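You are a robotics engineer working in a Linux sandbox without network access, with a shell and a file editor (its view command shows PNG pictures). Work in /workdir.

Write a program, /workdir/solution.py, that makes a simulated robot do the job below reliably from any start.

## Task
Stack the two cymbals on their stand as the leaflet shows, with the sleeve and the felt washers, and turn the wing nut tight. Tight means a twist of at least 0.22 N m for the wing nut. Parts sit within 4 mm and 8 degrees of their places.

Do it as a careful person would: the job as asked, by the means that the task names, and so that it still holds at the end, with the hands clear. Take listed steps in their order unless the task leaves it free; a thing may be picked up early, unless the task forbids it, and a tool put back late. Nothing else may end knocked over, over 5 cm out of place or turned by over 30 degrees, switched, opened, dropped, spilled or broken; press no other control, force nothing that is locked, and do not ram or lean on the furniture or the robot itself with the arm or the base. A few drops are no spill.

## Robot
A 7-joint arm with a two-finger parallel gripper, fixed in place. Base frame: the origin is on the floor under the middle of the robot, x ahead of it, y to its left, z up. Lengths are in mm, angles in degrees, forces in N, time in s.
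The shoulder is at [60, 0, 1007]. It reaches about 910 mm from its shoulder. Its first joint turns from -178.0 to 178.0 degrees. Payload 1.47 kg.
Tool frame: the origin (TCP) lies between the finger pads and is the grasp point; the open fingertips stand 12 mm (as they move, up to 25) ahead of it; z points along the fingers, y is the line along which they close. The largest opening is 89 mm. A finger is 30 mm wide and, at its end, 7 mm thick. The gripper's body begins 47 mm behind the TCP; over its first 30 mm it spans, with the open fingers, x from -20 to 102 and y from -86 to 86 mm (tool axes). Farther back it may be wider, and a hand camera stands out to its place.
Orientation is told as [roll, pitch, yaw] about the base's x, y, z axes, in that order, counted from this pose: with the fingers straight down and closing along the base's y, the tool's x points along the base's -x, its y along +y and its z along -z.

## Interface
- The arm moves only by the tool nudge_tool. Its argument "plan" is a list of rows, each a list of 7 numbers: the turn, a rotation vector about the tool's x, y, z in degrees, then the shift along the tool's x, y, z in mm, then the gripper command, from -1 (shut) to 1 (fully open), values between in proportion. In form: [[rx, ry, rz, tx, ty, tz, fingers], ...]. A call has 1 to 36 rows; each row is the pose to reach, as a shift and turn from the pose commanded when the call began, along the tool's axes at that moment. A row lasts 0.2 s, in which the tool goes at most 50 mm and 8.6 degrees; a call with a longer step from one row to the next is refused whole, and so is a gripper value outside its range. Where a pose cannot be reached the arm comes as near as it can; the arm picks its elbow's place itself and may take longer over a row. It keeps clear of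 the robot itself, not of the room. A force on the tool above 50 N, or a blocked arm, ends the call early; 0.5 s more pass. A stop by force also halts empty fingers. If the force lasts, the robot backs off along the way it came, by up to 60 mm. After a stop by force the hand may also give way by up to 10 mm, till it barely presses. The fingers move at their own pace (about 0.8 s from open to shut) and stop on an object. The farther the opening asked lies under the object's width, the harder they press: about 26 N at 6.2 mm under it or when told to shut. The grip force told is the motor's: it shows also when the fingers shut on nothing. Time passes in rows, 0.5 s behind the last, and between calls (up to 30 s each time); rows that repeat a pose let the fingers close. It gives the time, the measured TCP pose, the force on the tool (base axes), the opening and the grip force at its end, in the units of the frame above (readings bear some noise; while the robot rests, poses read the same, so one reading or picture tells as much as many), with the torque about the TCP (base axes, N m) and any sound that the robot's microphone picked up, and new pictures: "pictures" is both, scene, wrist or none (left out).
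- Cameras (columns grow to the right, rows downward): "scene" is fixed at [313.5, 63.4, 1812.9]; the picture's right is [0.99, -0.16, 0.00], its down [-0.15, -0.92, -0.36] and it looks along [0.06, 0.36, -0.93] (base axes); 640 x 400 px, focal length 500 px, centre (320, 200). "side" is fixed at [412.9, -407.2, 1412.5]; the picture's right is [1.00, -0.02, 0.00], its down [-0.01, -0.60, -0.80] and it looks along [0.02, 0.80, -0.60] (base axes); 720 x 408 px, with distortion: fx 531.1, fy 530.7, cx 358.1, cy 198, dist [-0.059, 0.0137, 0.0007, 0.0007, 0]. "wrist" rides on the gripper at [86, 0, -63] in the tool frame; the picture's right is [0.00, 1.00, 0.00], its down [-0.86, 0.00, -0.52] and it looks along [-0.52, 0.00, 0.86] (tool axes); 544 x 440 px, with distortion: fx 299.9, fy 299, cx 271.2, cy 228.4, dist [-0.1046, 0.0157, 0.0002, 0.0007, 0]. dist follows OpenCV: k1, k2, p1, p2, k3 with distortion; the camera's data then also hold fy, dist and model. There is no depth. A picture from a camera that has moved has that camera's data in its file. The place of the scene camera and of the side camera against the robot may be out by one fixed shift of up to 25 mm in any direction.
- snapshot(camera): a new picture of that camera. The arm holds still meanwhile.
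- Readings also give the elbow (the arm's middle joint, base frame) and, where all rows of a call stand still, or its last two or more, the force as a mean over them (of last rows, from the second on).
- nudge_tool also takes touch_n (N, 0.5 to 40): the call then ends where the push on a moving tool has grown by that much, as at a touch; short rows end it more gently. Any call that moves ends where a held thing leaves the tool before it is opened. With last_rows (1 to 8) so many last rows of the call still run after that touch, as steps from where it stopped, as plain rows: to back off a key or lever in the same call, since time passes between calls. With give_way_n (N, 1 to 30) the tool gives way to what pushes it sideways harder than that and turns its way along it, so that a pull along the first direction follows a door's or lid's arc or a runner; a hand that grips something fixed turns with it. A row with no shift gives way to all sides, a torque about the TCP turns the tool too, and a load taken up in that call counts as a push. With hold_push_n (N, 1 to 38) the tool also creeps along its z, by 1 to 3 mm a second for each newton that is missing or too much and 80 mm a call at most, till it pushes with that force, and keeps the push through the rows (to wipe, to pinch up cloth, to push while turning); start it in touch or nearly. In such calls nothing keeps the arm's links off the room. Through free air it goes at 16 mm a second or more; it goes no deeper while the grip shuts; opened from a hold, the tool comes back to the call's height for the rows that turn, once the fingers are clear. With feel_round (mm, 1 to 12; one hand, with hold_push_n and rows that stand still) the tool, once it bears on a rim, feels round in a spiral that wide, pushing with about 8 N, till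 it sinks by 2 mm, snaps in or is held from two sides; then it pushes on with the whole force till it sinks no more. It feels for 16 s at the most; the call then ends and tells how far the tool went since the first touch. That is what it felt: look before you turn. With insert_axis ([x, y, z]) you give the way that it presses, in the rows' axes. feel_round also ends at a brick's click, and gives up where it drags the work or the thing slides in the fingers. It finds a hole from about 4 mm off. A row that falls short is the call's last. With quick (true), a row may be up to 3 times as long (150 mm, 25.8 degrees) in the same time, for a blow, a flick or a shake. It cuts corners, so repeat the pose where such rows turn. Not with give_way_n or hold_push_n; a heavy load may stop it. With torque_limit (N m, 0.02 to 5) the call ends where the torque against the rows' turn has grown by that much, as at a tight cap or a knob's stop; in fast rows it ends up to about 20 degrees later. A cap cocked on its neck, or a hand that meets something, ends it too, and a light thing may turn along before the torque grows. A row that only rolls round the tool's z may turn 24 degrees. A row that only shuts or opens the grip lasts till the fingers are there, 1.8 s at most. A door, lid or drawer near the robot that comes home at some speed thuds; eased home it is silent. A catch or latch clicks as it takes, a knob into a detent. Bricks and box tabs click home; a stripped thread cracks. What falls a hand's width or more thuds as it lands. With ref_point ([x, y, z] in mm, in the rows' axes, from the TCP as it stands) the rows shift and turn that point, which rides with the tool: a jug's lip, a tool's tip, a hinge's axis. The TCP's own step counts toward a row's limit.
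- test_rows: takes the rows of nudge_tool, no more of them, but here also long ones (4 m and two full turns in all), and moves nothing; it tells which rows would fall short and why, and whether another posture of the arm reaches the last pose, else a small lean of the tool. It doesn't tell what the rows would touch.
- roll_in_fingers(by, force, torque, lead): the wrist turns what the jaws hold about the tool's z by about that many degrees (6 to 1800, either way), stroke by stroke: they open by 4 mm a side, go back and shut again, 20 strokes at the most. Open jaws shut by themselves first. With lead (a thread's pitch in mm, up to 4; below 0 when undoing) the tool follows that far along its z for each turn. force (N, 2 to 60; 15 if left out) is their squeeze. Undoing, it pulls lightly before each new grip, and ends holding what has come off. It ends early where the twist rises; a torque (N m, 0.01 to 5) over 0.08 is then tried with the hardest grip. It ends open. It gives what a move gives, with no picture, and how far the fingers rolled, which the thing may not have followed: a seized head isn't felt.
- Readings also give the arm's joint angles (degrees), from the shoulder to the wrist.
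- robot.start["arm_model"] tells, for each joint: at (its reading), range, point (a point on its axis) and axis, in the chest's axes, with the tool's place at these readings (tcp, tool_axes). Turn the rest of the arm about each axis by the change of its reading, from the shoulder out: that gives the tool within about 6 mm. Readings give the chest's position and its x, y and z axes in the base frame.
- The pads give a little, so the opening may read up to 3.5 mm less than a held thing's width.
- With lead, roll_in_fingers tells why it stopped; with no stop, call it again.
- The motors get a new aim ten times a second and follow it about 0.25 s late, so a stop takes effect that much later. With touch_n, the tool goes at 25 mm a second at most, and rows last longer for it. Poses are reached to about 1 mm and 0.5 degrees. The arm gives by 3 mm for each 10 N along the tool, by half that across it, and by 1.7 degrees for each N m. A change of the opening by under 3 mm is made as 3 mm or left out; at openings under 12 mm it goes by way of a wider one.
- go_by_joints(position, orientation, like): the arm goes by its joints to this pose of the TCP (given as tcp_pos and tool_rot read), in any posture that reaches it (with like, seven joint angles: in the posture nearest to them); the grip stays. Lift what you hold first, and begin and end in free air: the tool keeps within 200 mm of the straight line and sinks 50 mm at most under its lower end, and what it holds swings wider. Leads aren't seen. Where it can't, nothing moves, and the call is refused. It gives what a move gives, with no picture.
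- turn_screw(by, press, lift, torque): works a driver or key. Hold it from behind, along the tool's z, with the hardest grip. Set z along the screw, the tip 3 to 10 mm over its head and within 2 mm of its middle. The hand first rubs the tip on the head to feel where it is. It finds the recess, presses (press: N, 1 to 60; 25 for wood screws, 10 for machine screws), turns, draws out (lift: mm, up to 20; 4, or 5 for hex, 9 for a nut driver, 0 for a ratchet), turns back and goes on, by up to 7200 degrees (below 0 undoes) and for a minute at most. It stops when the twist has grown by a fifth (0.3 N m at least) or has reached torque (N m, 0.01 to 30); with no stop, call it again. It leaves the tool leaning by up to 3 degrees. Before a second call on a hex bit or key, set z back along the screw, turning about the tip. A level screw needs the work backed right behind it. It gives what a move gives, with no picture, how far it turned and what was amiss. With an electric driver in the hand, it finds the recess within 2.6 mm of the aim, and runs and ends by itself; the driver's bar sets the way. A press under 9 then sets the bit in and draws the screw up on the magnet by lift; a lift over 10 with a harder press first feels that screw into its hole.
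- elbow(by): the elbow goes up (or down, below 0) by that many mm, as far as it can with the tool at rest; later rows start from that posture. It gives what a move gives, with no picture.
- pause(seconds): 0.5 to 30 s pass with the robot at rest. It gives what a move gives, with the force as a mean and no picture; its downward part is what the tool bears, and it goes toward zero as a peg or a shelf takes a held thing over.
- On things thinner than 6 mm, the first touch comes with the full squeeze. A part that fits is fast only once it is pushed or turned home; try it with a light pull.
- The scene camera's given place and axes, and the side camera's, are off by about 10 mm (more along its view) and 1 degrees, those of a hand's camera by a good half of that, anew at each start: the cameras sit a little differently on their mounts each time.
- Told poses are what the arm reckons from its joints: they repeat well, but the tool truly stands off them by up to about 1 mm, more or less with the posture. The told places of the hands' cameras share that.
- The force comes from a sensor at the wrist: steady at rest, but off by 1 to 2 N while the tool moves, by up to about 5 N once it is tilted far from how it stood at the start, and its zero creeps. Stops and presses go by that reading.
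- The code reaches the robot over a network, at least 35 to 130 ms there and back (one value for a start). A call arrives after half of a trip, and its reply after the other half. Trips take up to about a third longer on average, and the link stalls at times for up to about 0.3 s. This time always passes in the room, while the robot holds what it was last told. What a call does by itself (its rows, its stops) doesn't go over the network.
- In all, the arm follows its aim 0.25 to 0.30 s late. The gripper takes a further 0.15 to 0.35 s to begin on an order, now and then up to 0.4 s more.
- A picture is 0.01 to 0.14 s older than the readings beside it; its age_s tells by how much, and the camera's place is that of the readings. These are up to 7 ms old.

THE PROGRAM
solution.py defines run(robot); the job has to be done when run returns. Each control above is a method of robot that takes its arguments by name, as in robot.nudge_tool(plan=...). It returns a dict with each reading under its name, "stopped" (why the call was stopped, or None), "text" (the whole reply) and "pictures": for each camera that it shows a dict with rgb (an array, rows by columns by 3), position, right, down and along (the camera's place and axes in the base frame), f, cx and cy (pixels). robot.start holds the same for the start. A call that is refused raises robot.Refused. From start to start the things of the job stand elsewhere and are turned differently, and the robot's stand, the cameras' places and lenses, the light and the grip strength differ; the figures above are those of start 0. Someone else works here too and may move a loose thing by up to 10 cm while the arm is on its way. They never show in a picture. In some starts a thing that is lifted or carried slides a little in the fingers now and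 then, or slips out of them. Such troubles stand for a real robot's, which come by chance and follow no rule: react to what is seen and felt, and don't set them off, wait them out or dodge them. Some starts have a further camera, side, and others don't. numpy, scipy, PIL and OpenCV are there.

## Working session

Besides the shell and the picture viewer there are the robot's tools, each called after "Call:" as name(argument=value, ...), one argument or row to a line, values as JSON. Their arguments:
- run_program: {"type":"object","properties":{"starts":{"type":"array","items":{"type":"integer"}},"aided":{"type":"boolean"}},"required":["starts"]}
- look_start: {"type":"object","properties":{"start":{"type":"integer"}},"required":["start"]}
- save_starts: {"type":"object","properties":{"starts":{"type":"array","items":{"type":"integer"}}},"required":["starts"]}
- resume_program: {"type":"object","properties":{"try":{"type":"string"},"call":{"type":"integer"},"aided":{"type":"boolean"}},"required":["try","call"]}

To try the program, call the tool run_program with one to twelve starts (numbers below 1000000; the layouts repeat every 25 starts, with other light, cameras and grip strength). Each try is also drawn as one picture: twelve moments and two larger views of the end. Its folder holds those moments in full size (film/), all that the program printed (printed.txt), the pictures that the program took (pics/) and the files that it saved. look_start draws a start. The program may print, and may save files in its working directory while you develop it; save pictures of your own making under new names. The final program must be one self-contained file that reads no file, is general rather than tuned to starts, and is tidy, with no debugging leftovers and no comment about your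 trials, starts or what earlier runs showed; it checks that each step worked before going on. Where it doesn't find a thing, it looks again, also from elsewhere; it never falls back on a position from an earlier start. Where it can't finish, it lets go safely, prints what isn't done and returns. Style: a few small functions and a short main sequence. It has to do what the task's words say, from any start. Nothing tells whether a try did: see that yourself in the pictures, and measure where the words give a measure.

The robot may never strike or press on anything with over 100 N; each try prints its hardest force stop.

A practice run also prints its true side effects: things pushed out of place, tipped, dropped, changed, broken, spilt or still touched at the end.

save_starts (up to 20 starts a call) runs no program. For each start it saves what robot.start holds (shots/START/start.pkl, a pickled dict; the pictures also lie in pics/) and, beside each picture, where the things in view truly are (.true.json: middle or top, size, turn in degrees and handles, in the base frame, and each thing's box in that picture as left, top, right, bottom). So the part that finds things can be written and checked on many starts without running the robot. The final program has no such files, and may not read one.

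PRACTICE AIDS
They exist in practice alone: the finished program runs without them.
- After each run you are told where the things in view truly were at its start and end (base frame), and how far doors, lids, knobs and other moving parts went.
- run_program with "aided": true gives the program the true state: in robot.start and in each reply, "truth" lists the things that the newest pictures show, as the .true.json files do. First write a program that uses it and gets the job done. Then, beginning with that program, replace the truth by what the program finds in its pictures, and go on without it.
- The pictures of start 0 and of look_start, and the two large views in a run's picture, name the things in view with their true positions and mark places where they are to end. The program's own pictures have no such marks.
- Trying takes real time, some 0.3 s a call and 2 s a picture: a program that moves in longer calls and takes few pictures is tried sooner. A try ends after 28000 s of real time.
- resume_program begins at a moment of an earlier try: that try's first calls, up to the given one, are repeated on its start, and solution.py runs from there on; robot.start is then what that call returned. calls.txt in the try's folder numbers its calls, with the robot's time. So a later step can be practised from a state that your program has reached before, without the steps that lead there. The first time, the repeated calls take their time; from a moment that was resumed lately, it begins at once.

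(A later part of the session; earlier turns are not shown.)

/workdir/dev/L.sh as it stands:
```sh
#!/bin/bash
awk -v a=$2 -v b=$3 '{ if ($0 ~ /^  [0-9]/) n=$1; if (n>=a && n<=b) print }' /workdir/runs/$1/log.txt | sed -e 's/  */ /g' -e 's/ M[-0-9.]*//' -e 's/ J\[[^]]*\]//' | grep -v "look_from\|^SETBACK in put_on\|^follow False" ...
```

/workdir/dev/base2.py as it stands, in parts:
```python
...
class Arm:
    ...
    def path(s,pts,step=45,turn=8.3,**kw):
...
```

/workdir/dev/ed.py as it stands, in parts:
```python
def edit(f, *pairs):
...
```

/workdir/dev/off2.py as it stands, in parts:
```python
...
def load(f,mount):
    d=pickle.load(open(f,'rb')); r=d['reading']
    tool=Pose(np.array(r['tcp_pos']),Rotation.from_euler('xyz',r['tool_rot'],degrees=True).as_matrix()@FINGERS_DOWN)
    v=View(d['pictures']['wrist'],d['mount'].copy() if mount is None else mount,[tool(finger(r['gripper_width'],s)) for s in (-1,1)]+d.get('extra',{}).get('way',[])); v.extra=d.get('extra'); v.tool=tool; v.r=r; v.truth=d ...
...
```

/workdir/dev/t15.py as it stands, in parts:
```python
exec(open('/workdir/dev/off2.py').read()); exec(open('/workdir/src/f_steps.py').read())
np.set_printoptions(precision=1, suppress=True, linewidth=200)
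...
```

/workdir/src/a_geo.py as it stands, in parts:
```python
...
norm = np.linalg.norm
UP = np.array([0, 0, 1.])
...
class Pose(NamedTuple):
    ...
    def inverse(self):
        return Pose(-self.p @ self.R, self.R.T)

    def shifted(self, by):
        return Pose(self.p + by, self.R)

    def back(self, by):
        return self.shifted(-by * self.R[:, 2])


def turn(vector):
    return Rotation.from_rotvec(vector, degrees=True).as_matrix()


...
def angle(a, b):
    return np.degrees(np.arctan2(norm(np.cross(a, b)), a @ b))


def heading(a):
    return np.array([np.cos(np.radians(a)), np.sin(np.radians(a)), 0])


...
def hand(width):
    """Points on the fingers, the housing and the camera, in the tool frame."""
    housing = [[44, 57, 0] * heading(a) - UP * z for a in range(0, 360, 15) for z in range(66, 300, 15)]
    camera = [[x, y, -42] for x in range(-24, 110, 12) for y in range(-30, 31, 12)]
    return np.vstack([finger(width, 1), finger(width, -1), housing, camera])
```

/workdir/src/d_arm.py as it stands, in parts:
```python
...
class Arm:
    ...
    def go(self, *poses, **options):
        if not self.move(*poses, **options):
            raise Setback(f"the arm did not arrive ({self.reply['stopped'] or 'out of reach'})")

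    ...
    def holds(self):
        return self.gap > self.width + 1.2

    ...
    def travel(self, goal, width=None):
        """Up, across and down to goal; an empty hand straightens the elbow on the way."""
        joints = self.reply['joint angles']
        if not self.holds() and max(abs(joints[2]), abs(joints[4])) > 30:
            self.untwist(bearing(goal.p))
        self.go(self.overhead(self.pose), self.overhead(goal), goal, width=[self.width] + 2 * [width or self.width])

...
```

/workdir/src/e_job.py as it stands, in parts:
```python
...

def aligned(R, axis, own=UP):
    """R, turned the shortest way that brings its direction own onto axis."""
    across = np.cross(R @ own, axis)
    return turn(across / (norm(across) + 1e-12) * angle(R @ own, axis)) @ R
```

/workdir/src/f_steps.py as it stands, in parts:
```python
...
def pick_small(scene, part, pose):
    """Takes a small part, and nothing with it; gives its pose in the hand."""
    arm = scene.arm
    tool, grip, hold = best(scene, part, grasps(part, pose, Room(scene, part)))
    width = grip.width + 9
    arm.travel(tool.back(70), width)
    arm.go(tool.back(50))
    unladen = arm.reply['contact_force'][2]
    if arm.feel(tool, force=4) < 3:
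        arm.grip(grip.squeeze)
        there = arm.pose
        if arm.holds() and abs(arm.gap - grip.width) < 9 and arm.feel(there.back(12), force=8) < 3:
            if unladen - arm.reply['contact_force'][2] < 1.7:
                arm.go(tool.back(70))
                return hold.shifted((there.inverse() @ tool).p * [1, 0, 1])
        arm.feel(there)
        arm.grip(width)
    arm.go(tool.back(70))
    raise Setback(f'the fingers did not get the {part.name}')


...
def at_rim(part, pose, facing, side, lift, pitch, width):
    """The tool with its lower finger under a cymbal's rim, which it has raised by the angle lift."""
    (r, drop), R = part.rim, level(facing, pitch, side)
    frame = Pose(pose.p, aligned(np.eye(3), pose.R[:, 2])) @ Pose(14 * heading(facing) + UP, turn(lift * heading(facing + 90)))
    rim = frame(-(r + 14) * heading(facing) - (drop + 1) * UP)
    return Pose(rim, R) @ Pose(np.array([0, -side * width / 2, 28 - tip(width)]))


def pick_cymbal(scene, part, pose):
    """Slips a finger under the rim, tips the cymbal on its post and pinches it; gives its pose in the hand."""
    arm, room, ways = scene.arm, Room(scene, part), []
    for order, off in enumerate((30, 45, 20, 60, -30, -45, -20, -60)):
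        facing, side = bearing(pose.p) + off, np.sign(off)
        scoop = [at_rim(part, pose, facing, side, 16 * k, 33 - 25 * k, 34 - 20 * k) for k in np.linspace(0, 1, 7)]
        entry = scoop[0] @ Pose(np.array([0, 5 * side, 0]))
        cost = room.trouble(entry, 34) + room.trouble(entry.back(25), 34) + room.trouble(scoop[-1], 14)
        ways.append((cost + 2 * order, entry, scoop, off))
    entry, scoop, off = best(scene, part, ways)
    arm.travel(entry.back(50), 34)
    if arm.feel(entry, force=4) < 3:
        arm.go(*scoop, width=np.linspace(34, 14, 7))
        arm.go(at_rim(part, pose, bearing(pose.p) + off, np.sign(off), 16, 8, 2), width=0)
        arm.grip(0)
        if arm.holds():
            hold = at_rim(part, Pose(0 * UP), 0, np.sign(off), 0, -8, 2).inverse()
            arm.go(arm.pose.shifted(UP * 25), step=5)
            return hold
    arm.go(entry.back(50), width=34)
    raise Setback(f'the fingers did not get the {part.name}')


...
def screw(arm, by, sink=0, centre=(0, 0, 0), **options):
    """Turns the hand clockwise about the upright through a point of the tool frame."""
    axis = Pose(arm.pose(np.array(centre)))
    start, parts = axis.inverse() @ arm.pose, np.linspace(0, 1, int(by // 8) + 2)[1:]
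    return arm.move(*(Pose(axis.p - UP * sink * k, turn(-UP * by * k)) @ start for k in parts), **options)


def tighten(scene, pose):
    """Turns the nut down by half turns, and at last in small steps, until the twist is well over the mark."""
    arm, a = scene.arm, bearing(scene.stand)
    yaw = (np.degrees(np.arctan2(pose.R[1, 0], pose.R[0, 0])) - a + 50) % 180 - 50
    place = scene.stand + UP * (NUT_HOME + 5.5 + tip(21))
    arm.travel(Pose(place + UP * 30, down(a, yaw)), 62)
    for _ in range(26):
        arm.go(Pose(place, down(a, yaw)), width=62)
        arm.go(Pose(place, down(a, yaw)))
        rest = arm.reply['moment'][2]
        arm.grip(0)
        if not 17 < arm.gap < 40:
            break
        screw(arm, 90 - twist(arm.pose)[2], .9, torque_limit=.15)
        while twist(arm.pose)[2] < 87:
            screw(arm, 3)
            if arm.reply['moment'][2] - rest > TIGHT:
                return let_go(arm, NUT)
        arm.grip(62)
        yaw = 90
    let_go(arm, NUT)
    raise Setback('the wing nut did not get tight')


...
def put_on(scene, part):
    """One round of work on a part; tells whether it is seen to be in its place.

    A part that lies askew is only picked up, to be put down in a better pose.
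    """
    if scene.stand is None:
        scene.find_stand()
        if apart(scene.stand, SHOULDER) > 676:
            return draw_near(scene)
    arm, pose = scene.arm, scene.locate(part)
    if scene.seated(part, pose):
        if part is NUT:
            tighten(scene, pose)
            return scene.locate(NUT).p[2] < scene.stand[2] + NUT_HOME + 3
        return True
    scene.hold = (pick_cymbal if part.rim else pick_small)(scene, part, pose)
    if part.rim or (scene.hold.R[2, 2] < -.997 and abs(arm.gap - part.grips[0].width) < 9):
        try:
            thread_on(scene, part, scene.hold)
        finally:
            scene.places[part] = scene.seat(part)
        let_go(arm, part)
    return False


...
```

```bash
cd /workdir; dev/L.sh 037_start245 145 200 200; ls runs/037_start237; tail -30 runs/037_start237/printed.txt
```

```text
 146 278s untwist [ 518.5 345.8 1010.8] tw[ 16 -14 77] F[0.2, 0.4, 0.3] w88.8/0.0 
 147 281s untwist [ 137.7 473.5 1060.2] tw[0 0 0] F[0.0, 0.1, 0.2] w88.8/0.1 
recognise 0.80 [139.1 495.7 749. ] tilt 1.5
located first black felt [139. 495.8 748.7] err [ 0. 0.8 -0.3] tilt 0.0/0 roll -0
way width 38 off axis 0
 154 299s pick_small [138.9 495.6 845.1] tw[0 0 5] F[0.0, 0.0, 0.4] w46.8/0.0 | [139.0, 495.0, 755.0] t0 hand [-0.2 0.2 90.1]
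 155 300s pick_small [139.7 495.7 825.2] tw[0 0 5] F[0.0, 0.1, 0.3] w46.8/0.1 | [139.0, 495.0, 755.0] t0 hand [-1.3 -0.6 70.2]
 156 304s pick_small [138.3 496.2 780.6] tw[0 0 5] F[-0.1, 0.0, 1.1] w46.8/0.1 TOUCH | [139.0, 495.0, 755.0] t0 hand [-1. 0.9 25.6]
 157 305s pick_small [139.4 495.3 844.9] tw[0 0 5] F[0.1, -0.1, 0.3] w46.8/0.1 | [139.0, 495.0, 755.0] t0 hand [-0.4 -0.5 89.9]
 158 307s attempt [139.5 495.8 875.1] tw[0 0 5] F[0.0, 0.1, 0.2] w46.8/0.1 | [139.0, 495.0, 755.0] t0 hand [ -0.9 -0.5 120.1]
 159 308s attempt [139.5 495.6 874.8] tw[0 0 5] F[0.0, 0.1, 0.2] w46.8/0.0 | [139.0, 495.0, 755.0] t0 hand [ -0.5 -0.6 119.8]
== first black felt
recognise 0.81 [139. 495.8 749.1] tilt 0.7
located first black felt [139. 495.8 748.7] err [-0. 0.8 -0.3] tilt 0.0/0 roll -0
way width 38 off axis 0
 166 327s pick_small [138.1 495.6 844.5] tw[ 0 0 -23] F[0.0, -0.1, 0.4] w47.2/0.0 | [139.0, 495.0, 755.0] t0 hand [-1.1 1.2 89.5]
 167 328s pick_small [139.4 495.6 825.2] tw[ 0 0 -23] F[-0.1, -0.1, 0.4] w47.2/0.1 | [139.0, 495.0, 755.0] t0 hand [-0.5 -0.8 70.2]
 168 332s pick_small [139.1 496.1 780.4] tw[ 0 0 -22] F[0.1, 0.0, 0.5] w47.2/0.0 TOUCH | [139.0, 495.0, 755.0] t0 hand [-0.9 -0.3 25.4]
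 169 333s pick_small [139.1 495.5 845.4] tw[ 0 0 -22] F[0.2, -0.1, 0.4] w47.2/0.1 | [139.0, 495.0, 755.0] t0 hand [-0.5 -0.2 90.4]
 170 335s attempt [139.1 495.4 874.8] tw[ 0 0 -22] F[0.2, 0.0, 0.3] w47.2/0.0 | [139.0, 495.0, 755.0] t0 hand [ -0.4 -0.2 119.8]
 171 336s attempt [139.1 495.3 874.6] tw[ 0 0 -22] F[0.2, 0.0, 0.3] w47.2/0.2 | [139.0, 495.0, 755.0] t0 hand [ -0.1 0. 119.6]
== first black felt
recognise 0.80 [139.1 495.8 748.8] tilt 0.9
located first black felt [139.1 495.9 748.7] err [ 0.1 0.9 -0.3] tilt 0.0/0 roll -0
way width 38 off axis 0
 178 352s untwist [ 138.9 495.7 1010.4] tw[ 0 0 70] F[-0.1, 0.2, 0.3] w88.8/0.1 
 179 354s untwist [ 136.1 473.8 1060.2] tw[0 0 0] F[-0.1, 0.1, 0.3] w88.8/0.1 
 180 356s pick_small [138.7 496.1 844.9] tw[ 0 0 35] F[-0.1, 0.2, 0.6] w46.8/0.0 | [139.0, 495.0, 755.0] t0 hand [-0.3 1.3 89.9]
 181 358s pick_small [138.6 495.6 824.7] tw[ 0 0 35] F[0.0, 0.4, 0.7] w46.8/0.2 | [139.0, 495.0, 755.0] t0 hand [-0.2 0.5 69.7]
 182 362s pick_small [139. 496.4 780. ] tw[ 0 0 35] F[-0.1, 0.1, 1.1] w46.8/0.1 TOUCH | [139.0, 495.0, 755.0] t0 hand [-1. 0.8 25. ]
 183 363s pick_small [139.5 495.9 845.6] tw[ 0 0 35] F[0.1, 0.4, 0.1] w46.8/0.0 | [139.0, 495.0, 755.0] t0 hand [-1. 0.3 90.6]
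 184 365s attempt [139.5 495.6 876. ] tw[ 0 0 35] F[0.0, 0.1, 0.2] w46.8/0.1 | [139.0, 495.0, 755.0] t0 hand [ -0.6 0.1 121. ]
 185 366s attempt [139.5 495.5 875.7] tw[ 0 0 35] F[0.1, 0.1, 0.2] w46.8/0.0 | [139.0, 495.0, 755.0] t0 hand [ -0.5 -0.2 120.7]
== first black felt
recognise 0.80 [139.2 495.8 749.2] tilt 0.9
located first black felt [139.1 495.8 748.7] err [ 0.1 0.8 -0.3] tilt 0.0/0 roll 0
way width 38 off axis 0
 192 383s untwist [ 139.1 495.2 1010.2] tw[ 0 0 70] F[0.0, 0.3, 0.2] w88.8/0.2 
 193 385s untwist [ 136.1 473.7 1059.8] tw[0 0 0] F[0.0, 0.2, 0.5] w88.8/0.1 
 194 388s pick_small [138.6 496.4 845. ] tw[ 0 0 -53] F[0.0, 0.4, 0.4] w47.6/0.1 | [139.0, 495.0, 755.0] t0 hand [-1. -0.8 90. ]
 195 389s pick_small [139.5 496.3 825.6] tw[ 0 0 -53] F[0.0, 0.3, 0.4] w47.6/0.0 | [139.0, 495.0, 755.0] t0 hand [-1. -1.1 70.6]
 196 394s pick_small [139.1 495.4 775. ] tw[ 0 0 -53] F[0.1, 0.3, 0.4] w47.6/0.1 | [139.0, 495.0, 755.0] t0 hand [-0.1 -0.4 20. ]
 197 396s pick_small [138.8 495.7 775.5] tw[ 0 0 -53] F[-0.1, 0.2, 0.5] w31.2/8.3 | [139.0, 495.0, 755.0] t0 hand [-0.6 -0.4 20.5]
 198 398s pick_small [138.1 495.7 787.3] tw[ 0 0 -53] F[0.1, 0.1, 0.2] w31.2/8.2 | [138.0, 495.0, 767.0] t0 hand [-0.4 -0.6 20.3]
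 199 399s pick_small [140.1 495.6 845.1] tw[ 0 0 -53] F[0.1, 0.0, 0.1] w31.2/7.9 | [140.0, 495.0, 825.0] t0 hand [-0.3 -0.5 20.1]
 200 404s hover_over_rod [503.5 363.3 963.1] tw[0 0 0] F[-0.1, 0.4, 0.3] w31.2/8.6 | [502.0, 363.0, 943.0] t0 hand [-1.3 -0.7 20.1]

004_find_stand.pkl
006_find_stand.pkl
008_find_stand.pkl
010_find_stand.pkl
012_find_stand.pkl
014_find_stand.pkl
016_find_stand.pkl
018_find_stand.pkl
020_find_stand.pkl
022_find_stand.pkl
024_find_stand.pkl
028_survey.pkl
030_survey.pkl
032_survey.pkl
034_survey.pkl
036_survey.pkl
040_locate.pkl
042_locate.pkl
044_locate.pkl
055_locate.pkl
057_locate.pkl
059_locate.pkl
063_survey.pkl
065_survey.pkl
067_survey.pkl
069_survey.pkl
071_survey.pkl
073_locate.pkl
075_locate.pkl
077_locate.pkl
092_locate.pkl
094_locate.pkl
096_locate.pkl
104_hover_over_rod.pkl
117_locate.pkl
119_locate.pkl
121_locate.pkl
123_locate.pkl
125_locate.pkl
127_locate.pkl
135_hover_over_rod.pkl
153_locate.pkl
155_locate.pkl
157_locate.pkl
159_locate.pkl
161_locate.pkl
163_locate.pkl
171_hover_over_rod.pkl
191_locate.pkl
193_locate.pkl
195_locate.pkl
197_locate.pkl
199_locate.pkl
201_locate.pkl
209_hover_over_rod.pkl
227_locate.pkl
229_locate.pkl
231_locate.pkl
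233_locate.pkl
235_locate.pkl
237_locate.pkl
245_hover_over_rod.pkl
265_locate.pkl
267_locate.pkl
269_locate.pkl
271_locate.pkl
273_locate.pkl
275_locate.pkl
283_hover_over_rod.pkl
301_locate.pkl
303_locate.pkl
305_locate.pkl
307_locate.pkl
309_locate.pkl
311_locate.pkl
319_locate.pkl
321_locate.pkl
323_locate.pkl
338_locate.pkl
340_locate.pkl
342_locate.pkl
350_hover_over_rod.pkl
359_locate.pkl
361_locate.pkl
363_locate.pkl
433_locate.pkl
435_locate.pkl
437_locate.pkl
calls.txt
film
film.png
log.txt
pics
printed.txt
solution.py
sleeve: the fingers did not get the sleeve
sleeve: the sleeve was not where it was expected
wing nut: the fingers did not get the wing nut
```

```bash
cd /workdir; for r in runs/037_*; do echo -n "$r: "; grep -B3 "let_go" $r/log.txt | grep " tighten " | tail -2 | sed -e 's/.*F\[[^]]*\] \(M[-0-9.]*\).*| \(\[[^]]*\]\).*/\1 \2/' | tr '\n' ' '; grep -ci "crack\|thud" $r/log.txt; done; cat runs/037_start237/calls.txt | tail -20
```

```text
runs/037_start237: M0.12 [595.0, 343.0, 906.0] M0.58 [595.0, 343.0, 906.0] 0
runs/037_start238: M0.29 [590.0, 407.0, 905.0] M0.43 [590.0, 407.0, 905.0] 0
runs/037_start239: M0.25 [514.0, 278.0, 905.0] M0.41 [514.0, 278.0, 905.0] 0
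runs/037_start240: M0.32 [476.0, 302.0, 905.0] M0.75 [476.0, 302.0, 905.0] 0
runs/037_start241: M0.21 [626.0, 304.0, 905.0] M0.45 [626.0, 304.0, 905.0] 0
runs/037_start242: M0.09 [405.0, 369.0, 905.0] M0.48 [405.0, 369.0, 905.0] 0
runs/037_start243: M0.22 [557.0, 294.0, 905.0] M0.47 [557.0, 294.0, 905.0] 0
runs/037_start244: M0.35 [463.0, 311.0, 905.0] M0.53 [463.0, 311.0, 905.0] 0
runs/037_start245: M0.08 [503.0, 364.0, 905.0] M0.62 [503.0, 364.0, 905.0] 0
runs/037_start246: M0.37 [521.0, 336.0, 905.0] M0.85 [521.0, 336.0, 905.0] 0
runs/037_start247: M0.25 [577.0, 304.0, 905.0] M0.52 [577.0, 304.0, 905.0] 0
runs/037_start248: M0.25 [523.0, 262.0, 905.0] M0.41 [523.0, 262.0, 905.0] 0
419 905.9 s nudge_tool
420 911.1 s nudge_tool
421 912.2 s nudge_tool
422 913.8 s nudge_tool
423 921.3 s nudge_tool
424 923.1 s nudge_tool
425 928.3 s nudge_tool
426 929.4 s nudge_tool
427 931.2 s nudge_tool
428 932.5 s nudge_tool
429 933.6 s nudge_tool
430 935.4 s nudge_tool
431 936.6 s nudge_tool
432 938.8 s nudge_tool
433 938.9 s snapshot
434 941.8 s nudge_tool
435 941.8 s snapshot
436 944.7 s nudge_tool
437 944.8 s snapshot
438 947.6 s nudge_tool
```

View /workdir/runs/037_start237/film.png

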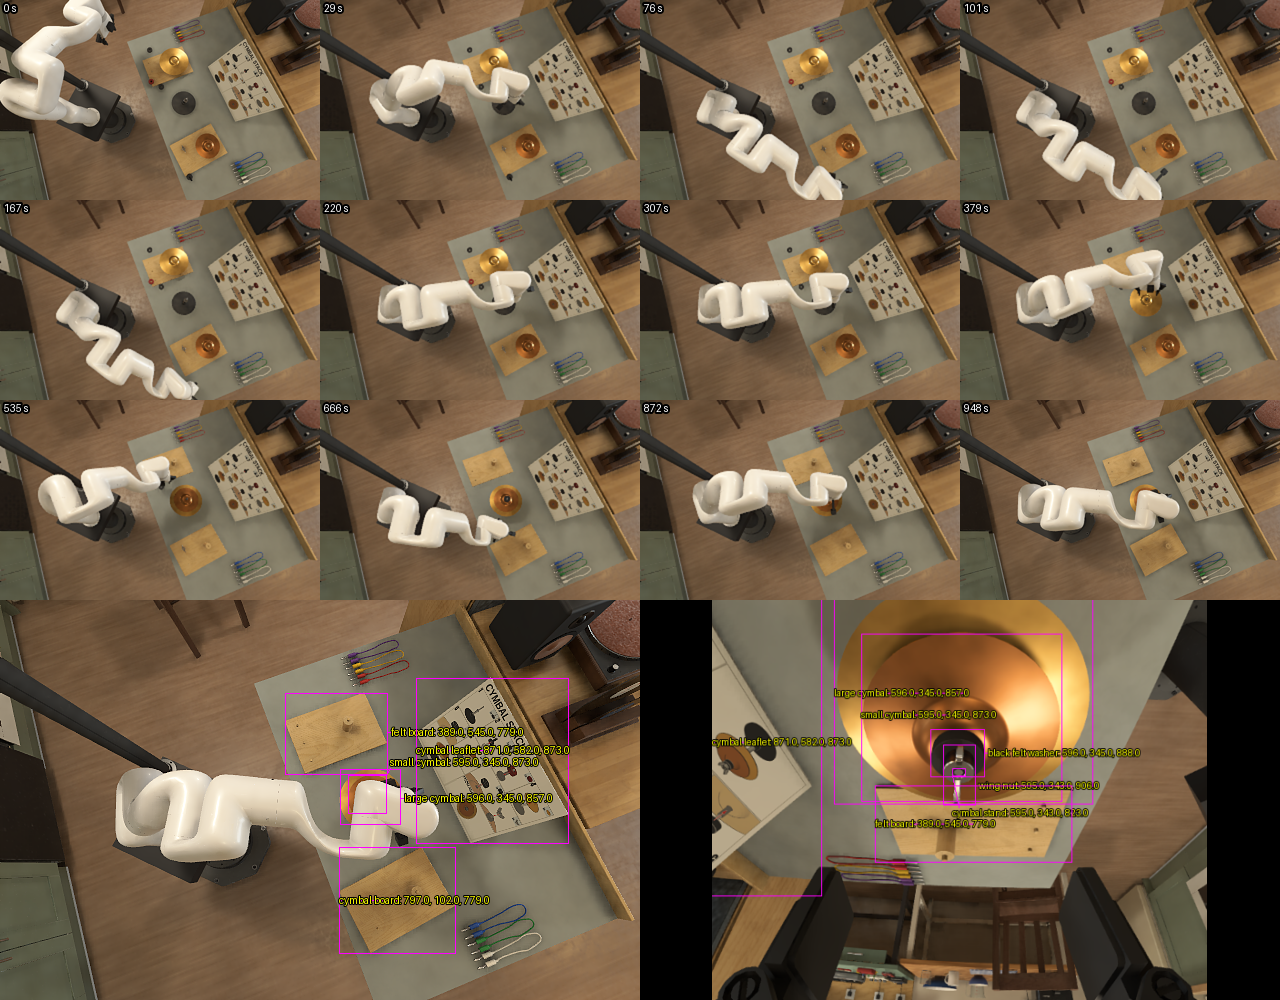

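```bash
cd /workdir; cat dev/leaf.py; ls shots | tr '\n' ' '; ls shots/0 shots/0/pics; cat dev/ed.py
```

```text
import pickle,json,cv2,numpy as np
ims=[]
for s in range(25):
    st=pickle.load(open(f'shots/{s}/start.pkl','rb'))
    p=st['pictures']['scene']; im=p['rgb'][:,:,::-1]
    ims.append(cv2.resize(im,None,fx=.6,fy=.6,interpolation=cv2.INTER_AREA))
print(ims[0].shape, st.keys(), st['pictures'].keys())
cv2.imwrite('dev/v.png',np.vstack([np.hstack(ims[i:i+5]) for i in range(0,25,5)]))
0 1 10 11 12 13 14 15 16 17 18 19 2 20 21 22 23 24 25 26 27 28 29 3 30 31 32 33 34 35 36 37 38 39 4 5 6 7 8 9 shots/0:
pics
start.pkl

shots/0/pics:
000_scene.json
000_scene.png
000_scene.true.json
000_side.json
000_side.png
000_side.true.json
000_wrist.json
000_wrist.png
000_wrist.true.json
def edit(f, *pairs):
    f='/workdir/src/'+f if '/' not in f else f; s=open(f).read()
    for a,b in pairs:
        if isinstance(a,tuple):
            i=s.index(a[0]); j=s.index(a[1],i) if a[1] else len(s); s=s[:i]+b+s[j:]
        else:
            assert s.count(a)==1,(f,a,s.count(a)); s=s.replace(a,b)
    open(f,'w').write(s)
```

```bash
cd /workdir; cat > dev/leaf2.py <<'E'
import json,cv2,numpy as np,os
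ims=[]
for s in range(25):
    best=None
    for cam in 'scene','side':
        f=f'shots/{s}/pics/000_{cam}'
        if not os.path.exists(f+'.png'): continue
        T=json.load(open(f+'.true.json')); T=T if isinstance(T,list) else T.get('things',T)
        for t in T:
            if 'leaflet' in t['name']:
                b=[int(x) for x in t['box']]; im=cv2.imread(f+'.png')[max(0,b[1]):b[3],max(0,b[0]):b[2]]
                if best is None or im.size>best.size: best=im
    if best is None: best=np.zeros((10,10,3),'u1')
    k=300/max(best.shape[:2]); im=cv2.resize(best,None,fx=k,fy=k,interpolation=cv2.INTER_CUBIC); o=np.zeros((301,301,3),'u1'); o[:im.shape[0],:im.shape[1]]=im
    cv2.putText(o,str(s),(3,18),0,.6,(0,255,255),2); ims.append(o)
cv2.imwrite('dev/v.png',np.vstack([np.hstack(ims[i:i+5]) for i in range(0,25,5)]))
E
python3 dev/leaf2.py || head -c 600 shots/0/pics/000_scene.true.json
```

```text
(no output)
```

View /workdir/dev/v.png

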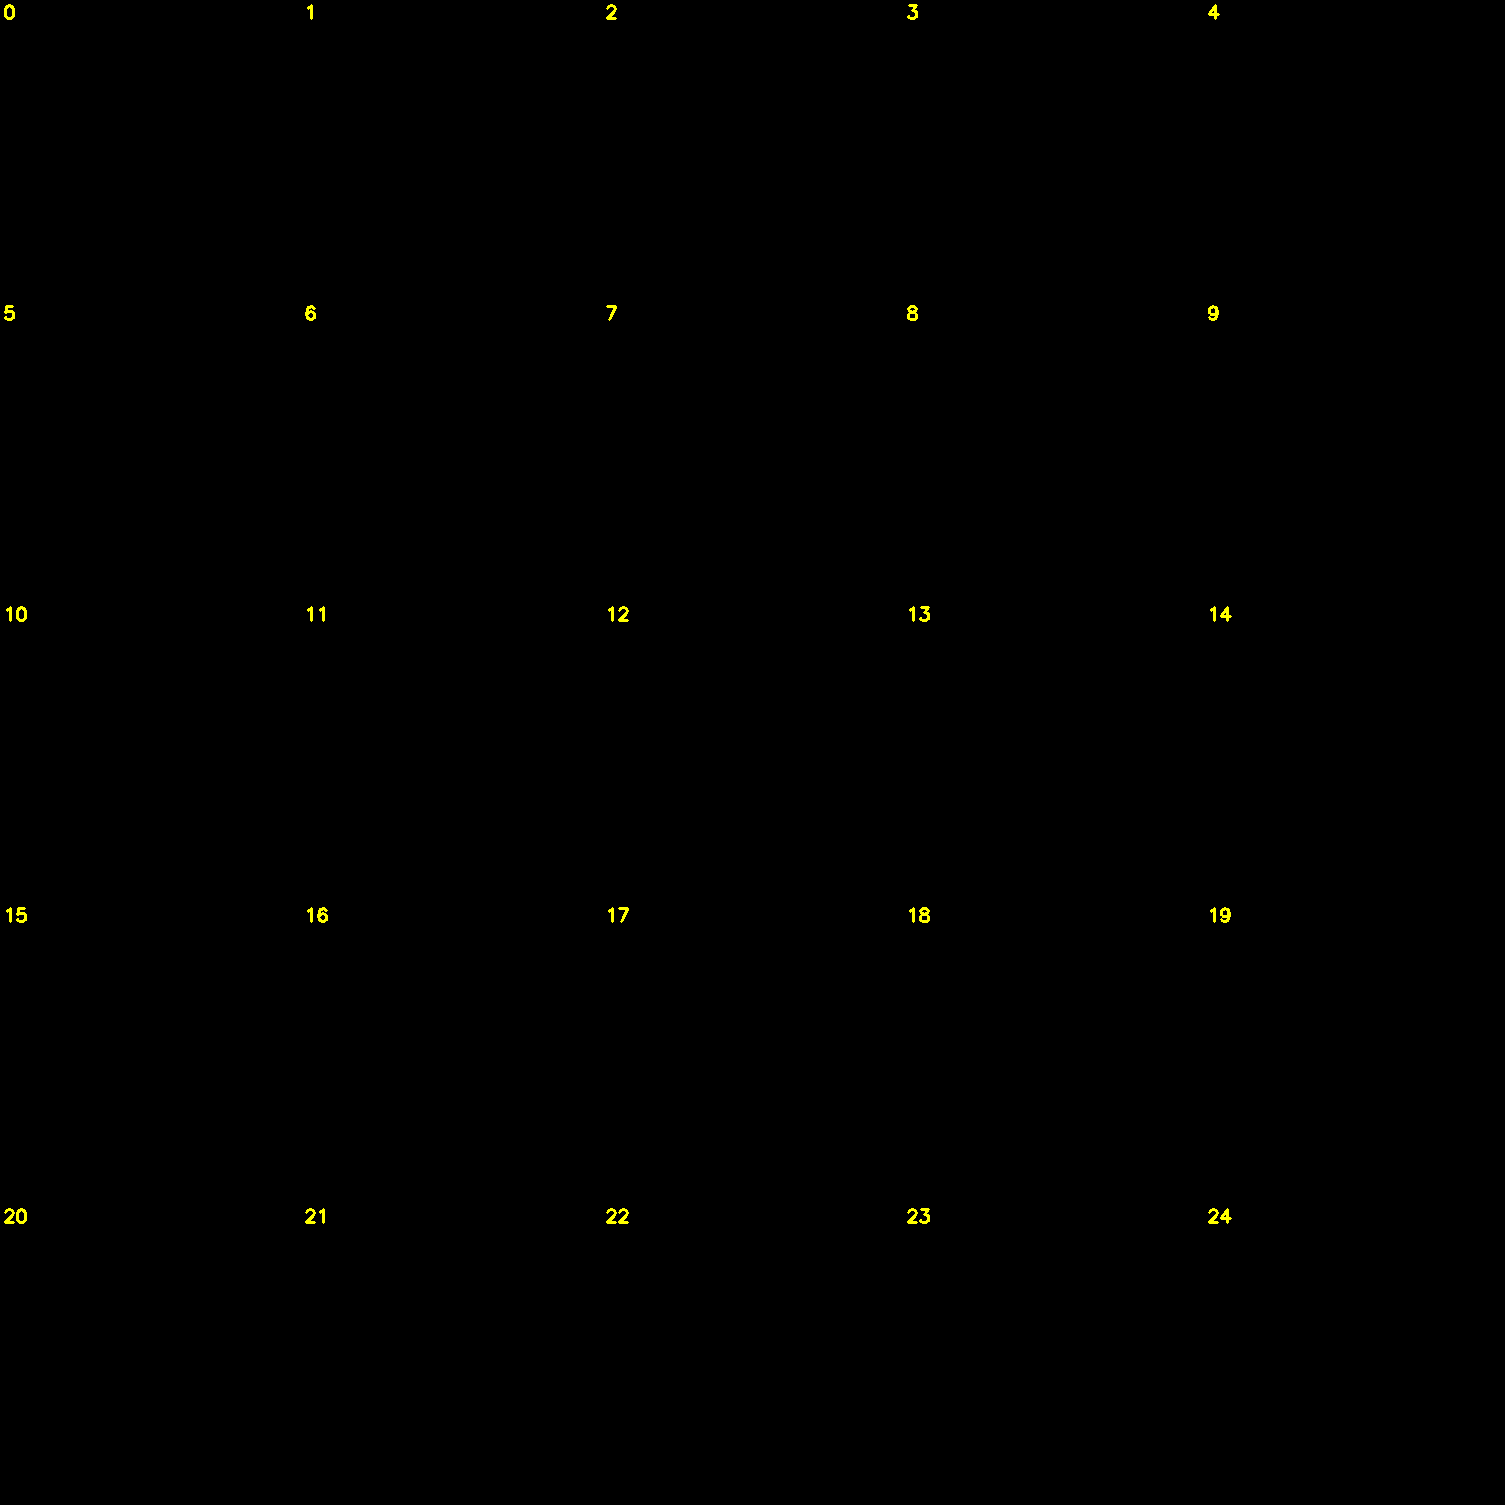

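```bash
cd /workdir; python3 -c "
import json
T=json.load(open('shots/0/pics/000_scene.true.json')); print(type(T)); print(str(T)[:1500])
import pickle,glob
r=pickle.load(open('runs/037_start237/028_survey.pkl','rb')); print([ (t['name'],t) for t in r['truth'] if 'leaf' in t['name']])
"
```

```text
<class 'dict'>
{'time_s': 0.0, 'things': [{'name': 'cymbal stand', 'centre': [528.0, 413.0, 823.0], 'size': [163.0, 163.0, 167.0], 'yaw': -41.0, 'tilt': 0, 'foot_top_z': [740.0, 907.0], 'box': [354, 185, 427, 253]}, {'name': 'cymbal sleeve', 'centre': [711.0, 77.0, 771.0], 'size': [38.0, 38.0, 44.0], 'yaw': 22.0, 'tilt': 0, 'foot_top_z': [749.0, 793.0], 'box': [504, 348, 525, 368]}, {'name': 'red felt washer', 'centre': [197.0, 593.0, 755.0], 'size': [38.0, 38.0, 12.0], 'yaw': 12.0, 'tilt': 0, 'foot_top_z': [749.0, 761.0], 'box': [227, 158, 244, 175]}, {'name': 'large cymbal', 'centre': [337.0, 641.0, 800.0], 'size': [200.0, 200.0, 22.0], 'yaw': -42.0, 'tilt': 0, 'foot_top_z': [789.0, 811.0], 'box': [249, 96, 335, 172]}, {'name': 'black felt washer', 'centre': [114.0, 669.0, 746.0], 'size': [38.0, 38.0, 12.0], 'yaw': 46.0, 'tilt': 0, 'foot_top_z': [740.0, 752.0], 'box': [191, 137, 208, 153]}, {'name': 'small cymbal', 'centre': [783.0, 238.0, 801.0], 'size': [150.0, 150.0, 19.0], 'yaw': -49.0, 'tilt': 0, 'foot_top_z': [792.0, 811.0], 'box': [495, 236, 568, 307]}, {'name': 'black felt washer', 'centre': [309.0, 438.0, 752.0], 'size': [38.0, 38.0, 12.0], 'yaw': -60.0, 'tilt': 19, 'foot_top_z': [738.0, 765.0], 'box': [284, 213, 302, 230]}, {'name': 'wing nut', 'centre': [665.0, 113.0, 761.0], 'size': [49.0, 21.0, 23.0], 'yaw': 20.0, 'tilt': 0, 'foot_top_z': [749.0, 772.0], 'box': [479, 336, 500, 350]}, {'name': 'felt board', 'centre': [307.0, 608.0, 779.0], 'size': [210.0, 310.0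, 79.0], 'yaw': 
[]
```

```bash
cd /workdir; cat > dev/leaf2.py <<'E'
import json,cv2,numpy as np,os,pickle
ims=[]
for s in range(25):
    st=pickle.load(open(f'shots/{s}/start.pkl','rb'))
    T={t['name']:np.array(t['centre']) for t in json.load(open(f'shots/{s}/pics/000_scene.true.json'))['things']}
    try: a,b=T['felt board'],T['cymbal board']
    except KeyError: ims.append(np.zeros((240,300,3),'u1')); continue
    u=(a-b)*[1,1,0]; u/=np.linalg.norm(u); n=np.array([u[1],-u[0],0])
    if n@(a+b)<0: n,u=-n,-u
    c=(a+b)/2+n*370; c[2]=873; up=n*np.cos(.6)+np.array([0,0,np.sin(.6)])
    X,Y=np.meshgrid(np.linspace(-400,400,300),np.linspace(320,-320,240))
    P=c-X[...,None]*u+Y[...,None]*up
    p=st['pictures']['scene']; q=P-np.array(p['position']); z=q@np.array(p['along'])
    im=cv2.remap(p['rgb'][:,:,::-1].copy(),(q@np.array(p['right'])/z*p['f']+p['cx']).astype('f4'),(q@np.array(p['down'])/z*p['f']+p['cy']).astype('f4'),cv2.INTER_CUBIC)
    cv2.putText(im,str(s),(3,18),0,.6,(0,255,255),2); ims.append(im)
cv2.imwrite('dev/v.png',np.vstack([np.hstack(ims[i:i+5]) for i in range(0,25,5)]))
E
python3 dev/leaf2.py
```

```text
(no output)
```

View /workdir/dev/v.png

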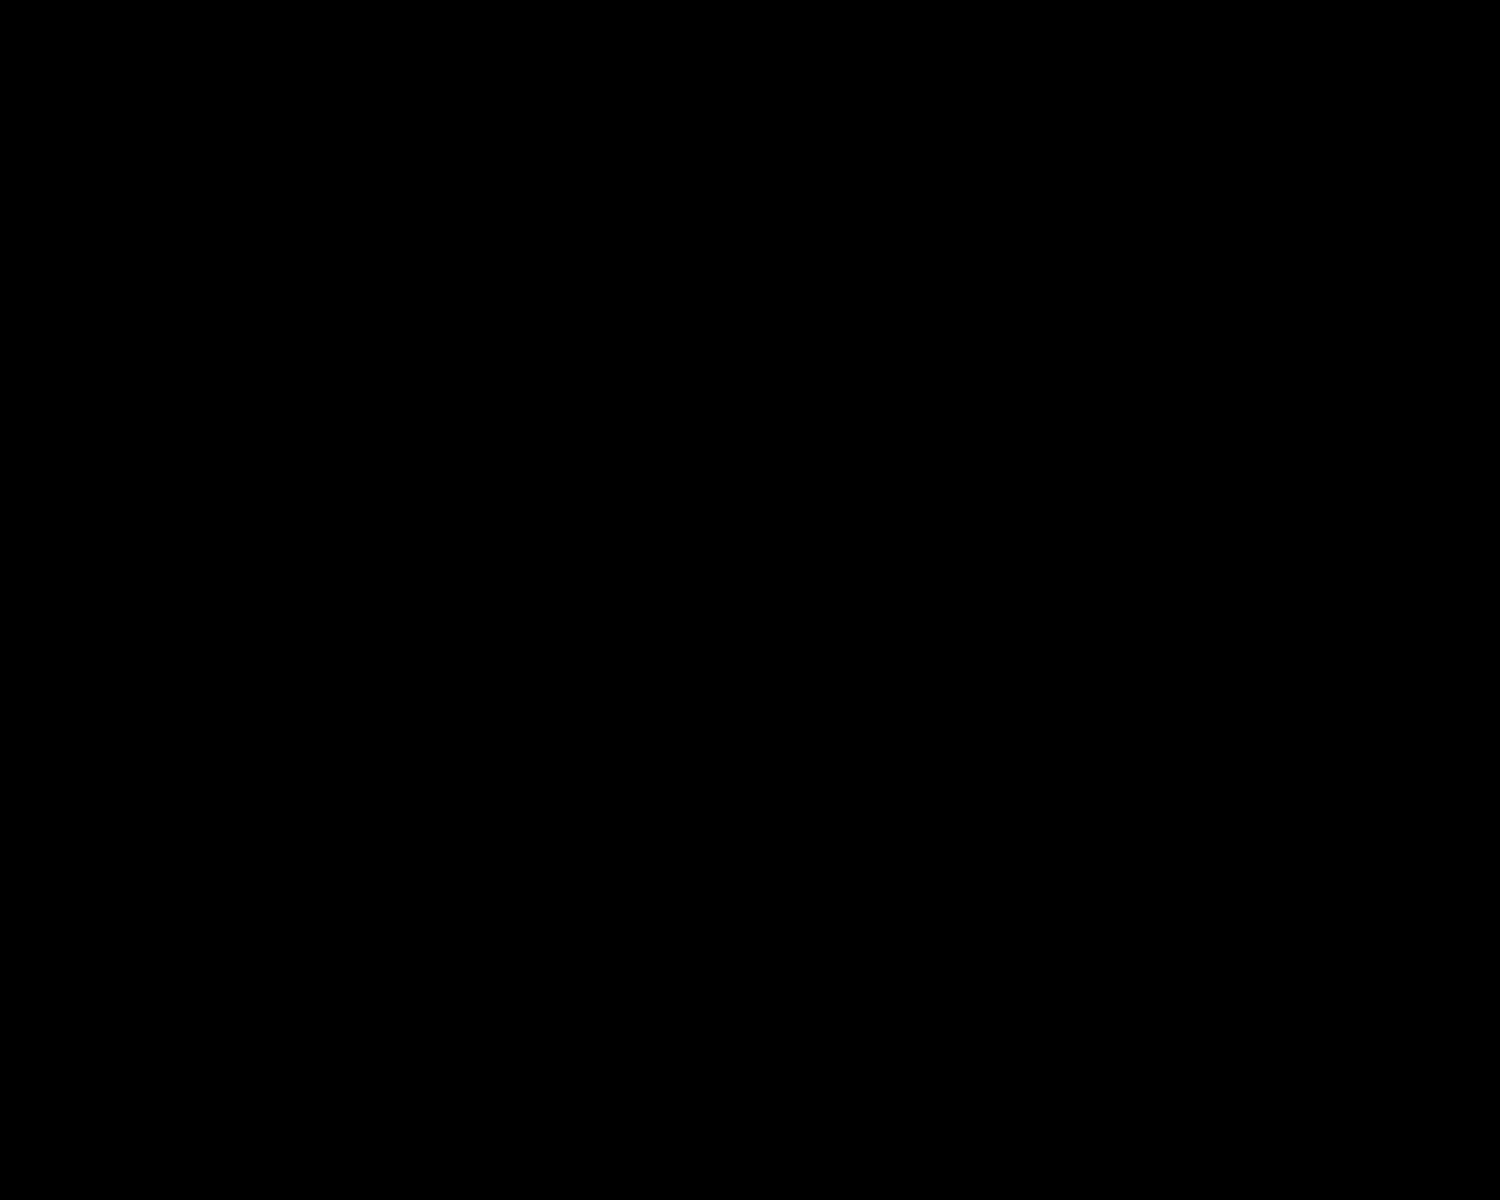

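```bash
cd /workdir; python3 -c "
import json
for s in (0,1,2):
  for cam in ('scene','side'):
    try: print(s,cam,[(t['name'],t['centre']) for t in json.load(open(f'shots/{s}/pics/000_{cam}.true.json'))['things'][7:]])
    except Exception as e: print(e)
import pickle
r=pickle.load(open('runs/037_start237/028_survey.pkl','rb')); print([ t['name'] for t in r['truth']])
"; ls -la runs/037_start237/film | head -20
```

```text
0 scene [('wing nut', [665.0, 113.0, 761.0]), ('felt board', [307.0, 608.0, 779.0])]
0 side [('wing nut', [665.0, 113.0, 761.0]), ('felt board', [307.0, 608.0, 779.0])]
1 scene [('wing nut', [771.0, 92.0, 756.0]), ('cymbal board', [667.0, 153.0, 779.0])]
1 side [('wing nut', [771.0, 92.0, 756.0]), ('cymbal board', [667.0, 153.0, 779.0])]
2 scene [('wing nut', [790.0, -31.0, 761.0]), ('felt board', [407.0, 542.0, 779.0])]
2 side [('wing nut', [790.0, -31.0, 761.0]), ('felt board', [407.0, 542.0, 779.0])]
['cymbal stand', 'cymbal sleeve', 'red felt washer', 'large cymbal', 'black felt washer', 'small cymbal', 'black felt washer', 'wing nut', 'felt board']
total 3432
drwxr-xr-x 2 agent agent   4096 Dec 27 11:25 .
drwxr-xr-x 4 agent agent   4096 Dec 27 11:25 ..
-rw-r--r-- 1 agent agent 350185 Jan  1  1970 00_0s.png
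-rw-r--r-- 1 agent agent 278066 Jan  1  1970 01_29s.png
-rw-r--r-- 1 agent agent 284810 Jan  1  1970 02_76s.png
-rw-r--r-- 1 agent agent 284155 Jan  1  1970 03_101s.png
-rw-r--r-- 1 agent agent 284588 Jan  1  1970 04_167s.png
-rw-r--r-- 1 agent agent 274805 Jan  1  1970 05_220s.png
-rw-r--r-- 1 agent agent 274478 Jan  1  1970 06_307s.png
-rw-r--r-- 1 agent agent 275318 Jan  1  1970 07_379s.png
-rw-r--r-- 1 agent agent 276230 Jan  1  1970 08_535s.png
-rw-r--r-- 1 agent agent 275255 Jan  1  1970 09_666s.png
-rw-r--r-- 1 agent agent 271759 Jan  1  1970 10_872s.png
-rw-r--r-- 1 agent agent 344243 Jan  1  1970 11_948s.png
```

```bash
cd /workdir; sed -i "s/T\['felt board'\],T\['cymbal board'\]/T['large cymbal'],T['small cymbal']/; s/n\*370/n*330/; s/-400,400,300/-330,330,300/; s/320,-320,240/264,-264,240/" dev/leaf2.py; python3 dev/leaf2.py; python3 -c "
import cv2; print(cv2.imread('dev/v.png').mean())"
```

```text
87.17068481481482
```

View /workdir/dev/v.png

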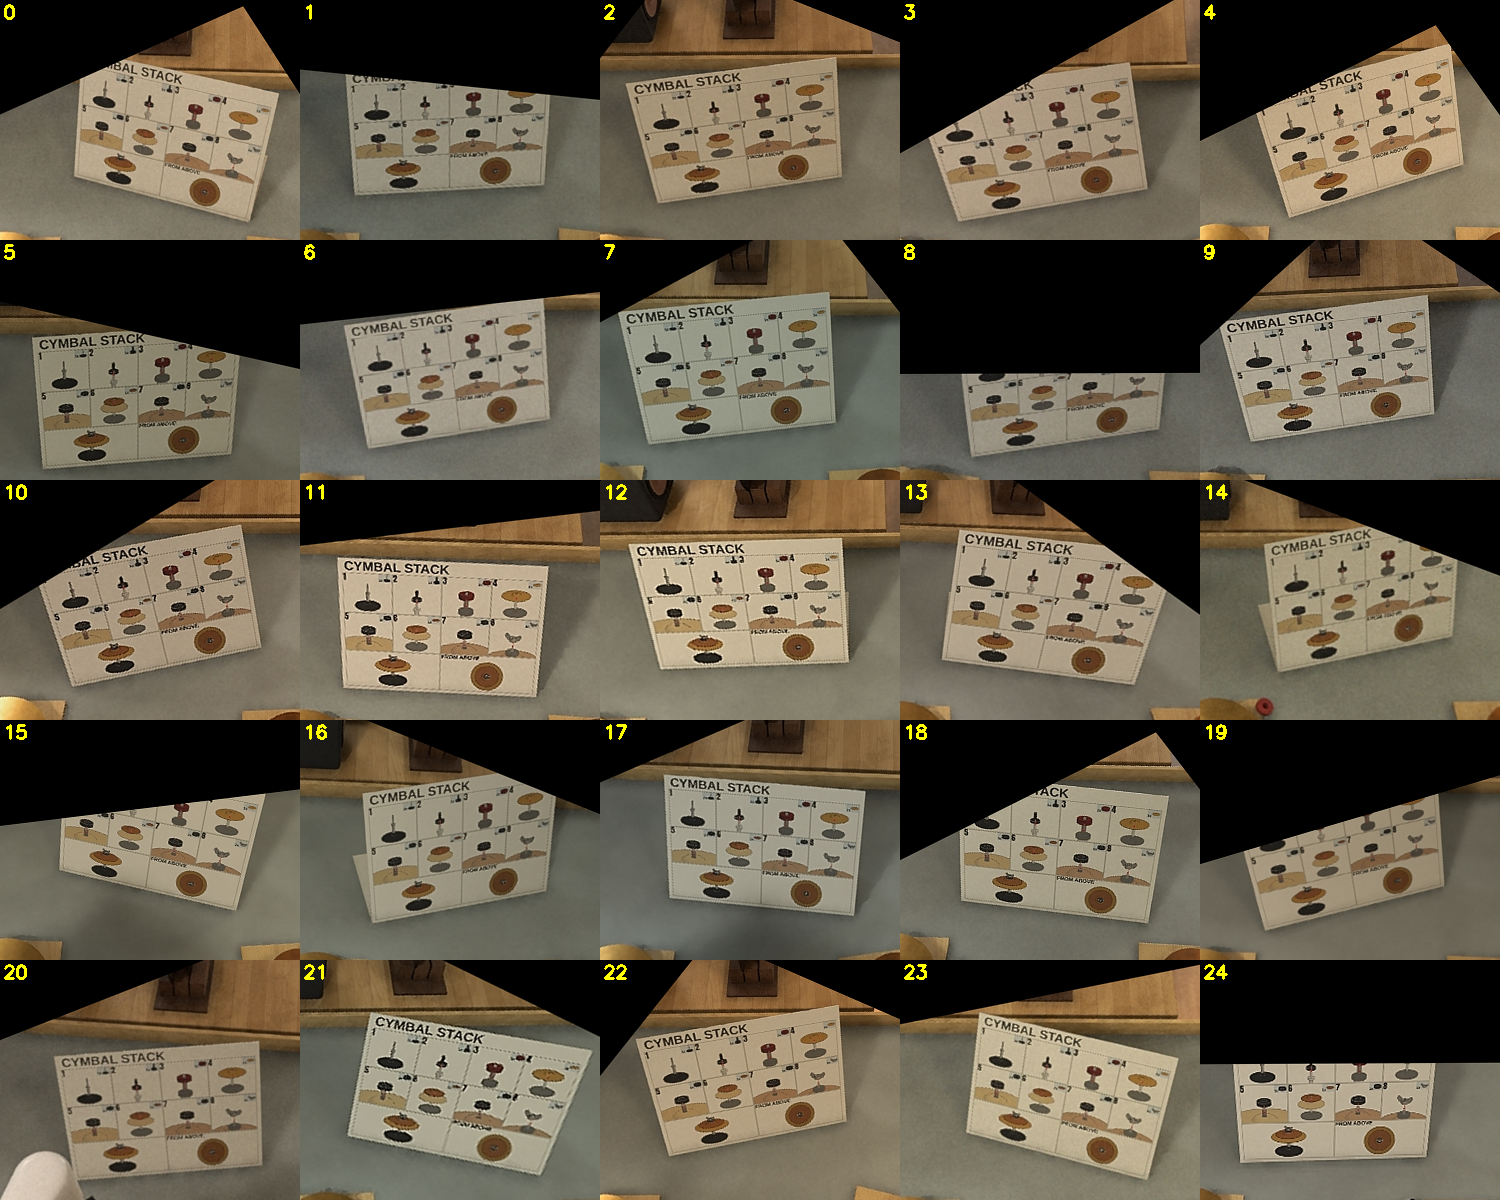

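```bash
cd /workdir; cp -r src dev/src_037; python3 - <<'E'
import sys; sys.path.insert(0,'dev')
from ed import edit
edit('e_job.py', (('\n\ndef aligned(', None), '\n\n'))
edit('a_geo.py', ('''def heading(a):''', '''def aligned(R, axis, own=UP):
    """R, turned the shortest way that brings its direction own onto axis."""
    pivot = np.cross(R @ own, axis)
    return turn(pivot / (norm(pivot) + 1e-12) * angle(R @ own, axis)) @ R


def heading(a):'''))
edit('f_steps.py',
 ('''    """Takes a small part, and nothing with it; gives its pose in the hand."""
    arm = scene.arm
    tool, grip, hold = best(''', '''    """Takes a small part, and nothing with it; notes its pose in the hand."""
    arm = scene.arm
    tool, grip, scene.hold = best('''),
 ('''            if unladen - arm.reply['contact_force'][2] < 1.7:
                arm.go(tool.back(70))
                return hold.shifted((there.inverse() @ tool).p * [1, 0, 1])
''', '''            if arm.holds() and unladen - arm.reply['contact_force'][2] < 1.7:
                scene.hold = scene.hold.shifted((there.inverse() @ tool).p * [1, 0, 1])
                return arm.go(tool.back(70))
'''),
 ('pinches it; gives its pose in the hand."""', 'pinches it; notes its pose in the hand."""'),
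 ('''    arm.travel(entry.back(50), 34)
''', '''    scene.hold = at_rim(part, Pose(0 * UP), 0, np.sign(off), 0, -8, 2).inverse()
    arm.travel(entry.back(50), 34)
'''),
 ('''            hold = at_rim(part, Pose(0 * UP), 0, np.sign(off), 0, -8, 2).inverse()
            arm.go(arm.pose.shifted(UP * 25), step=5)
            return hold
''', '''            return arm.go(arm.pose.shifted(UP * 25), step=5)
'''),
 ('''    scene.hold = (pick_cymbal if part.rim else pick_small)(scene, part, pose)
''', '''    (pick_cymbal if part.rim else pick_small)(scene, part, pose)
'''),
 ('            screw(arm, 3)\n', '            screw(arm, 2)\n'),
)
E
tail -5 src/e_job.py | cat -A | cut -c1-80; dev/mk.sh; python3 -c "
import pickle
for s in range(0,40,3):
    st=pickle.load(open(f'shots/{s}/start.pkl','rb')); print(s, st['chest position'], st['tcp_pos'], sorted(st['pictures']))
"
```

```text
            return np.inf$
        gap = self.clearance(tool(hand(width)), below)$
        return 6 * max(0, -gap) + .5 * max(0, reach - 625) + .1 * max(0, 350 - r
$
$
0 [-0.0, 0.1, 1007.0] [161.3, 352.3, 1063.3] ['scene', 'side', 'wrist']
3 [0.0, -0.2, 1007.2] [336.2, 134.8, 1067.6] ['scene', 'side', 'wrist']
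6 [0.1, -0.0, 1007.1] [398.9, 149.1, 1039.8] ['scene', 'side', 'wrist']
9 [0.2, 0.0, 1007.0] [453.3, 94.0, 1015.6] ['scene', 'side', 'wrist']
12 [0.1, 0.1, 1007.2] [136.3, 512.5, 1020.4] ['scene', 'side', 'wrist']
15 [0.1, -0.2, 1007.2] [194.0, 458.8, 1085.5] ['scene', 'side', 'wrist']
18 [0.0, -0.1, 1007.0] [58.4, 530.5, 1055.5] ['scene', 'side', 'wrist']
21 [-0.1, -0.1, 1006.9] [25.1, 362.3, 1039.4] ['scene', 'side', 'wrist']
24 [-0.1, 0.1, 1007.0] [461.4, 34.4, 1030.0] ['scene', 'side', 'wrist']
27 [-0.1, -0.0, 1006.8] [429.9, 202.3, 1053.4] ['scene', 'side', 'wrist']
30 [-0.1, -0.0, 1007.0] [370.5, 143.4, 1065.1] ['scene', 'side', 'wrist']
33 [0.1, -0.1, 1007.0] [-0.9, 533.0, 1051.6] ['scene', 'side', 'wrist']
36 [0.1, -0.1, 1007.1] [234.1, 330.5, 1041.7] ['scene', 'side', 'wrist']
39 [-0.0, 0.1, 1006.8] [409.6, 342.9, 1070.8] ['scene', 'side', 'wrist']
```

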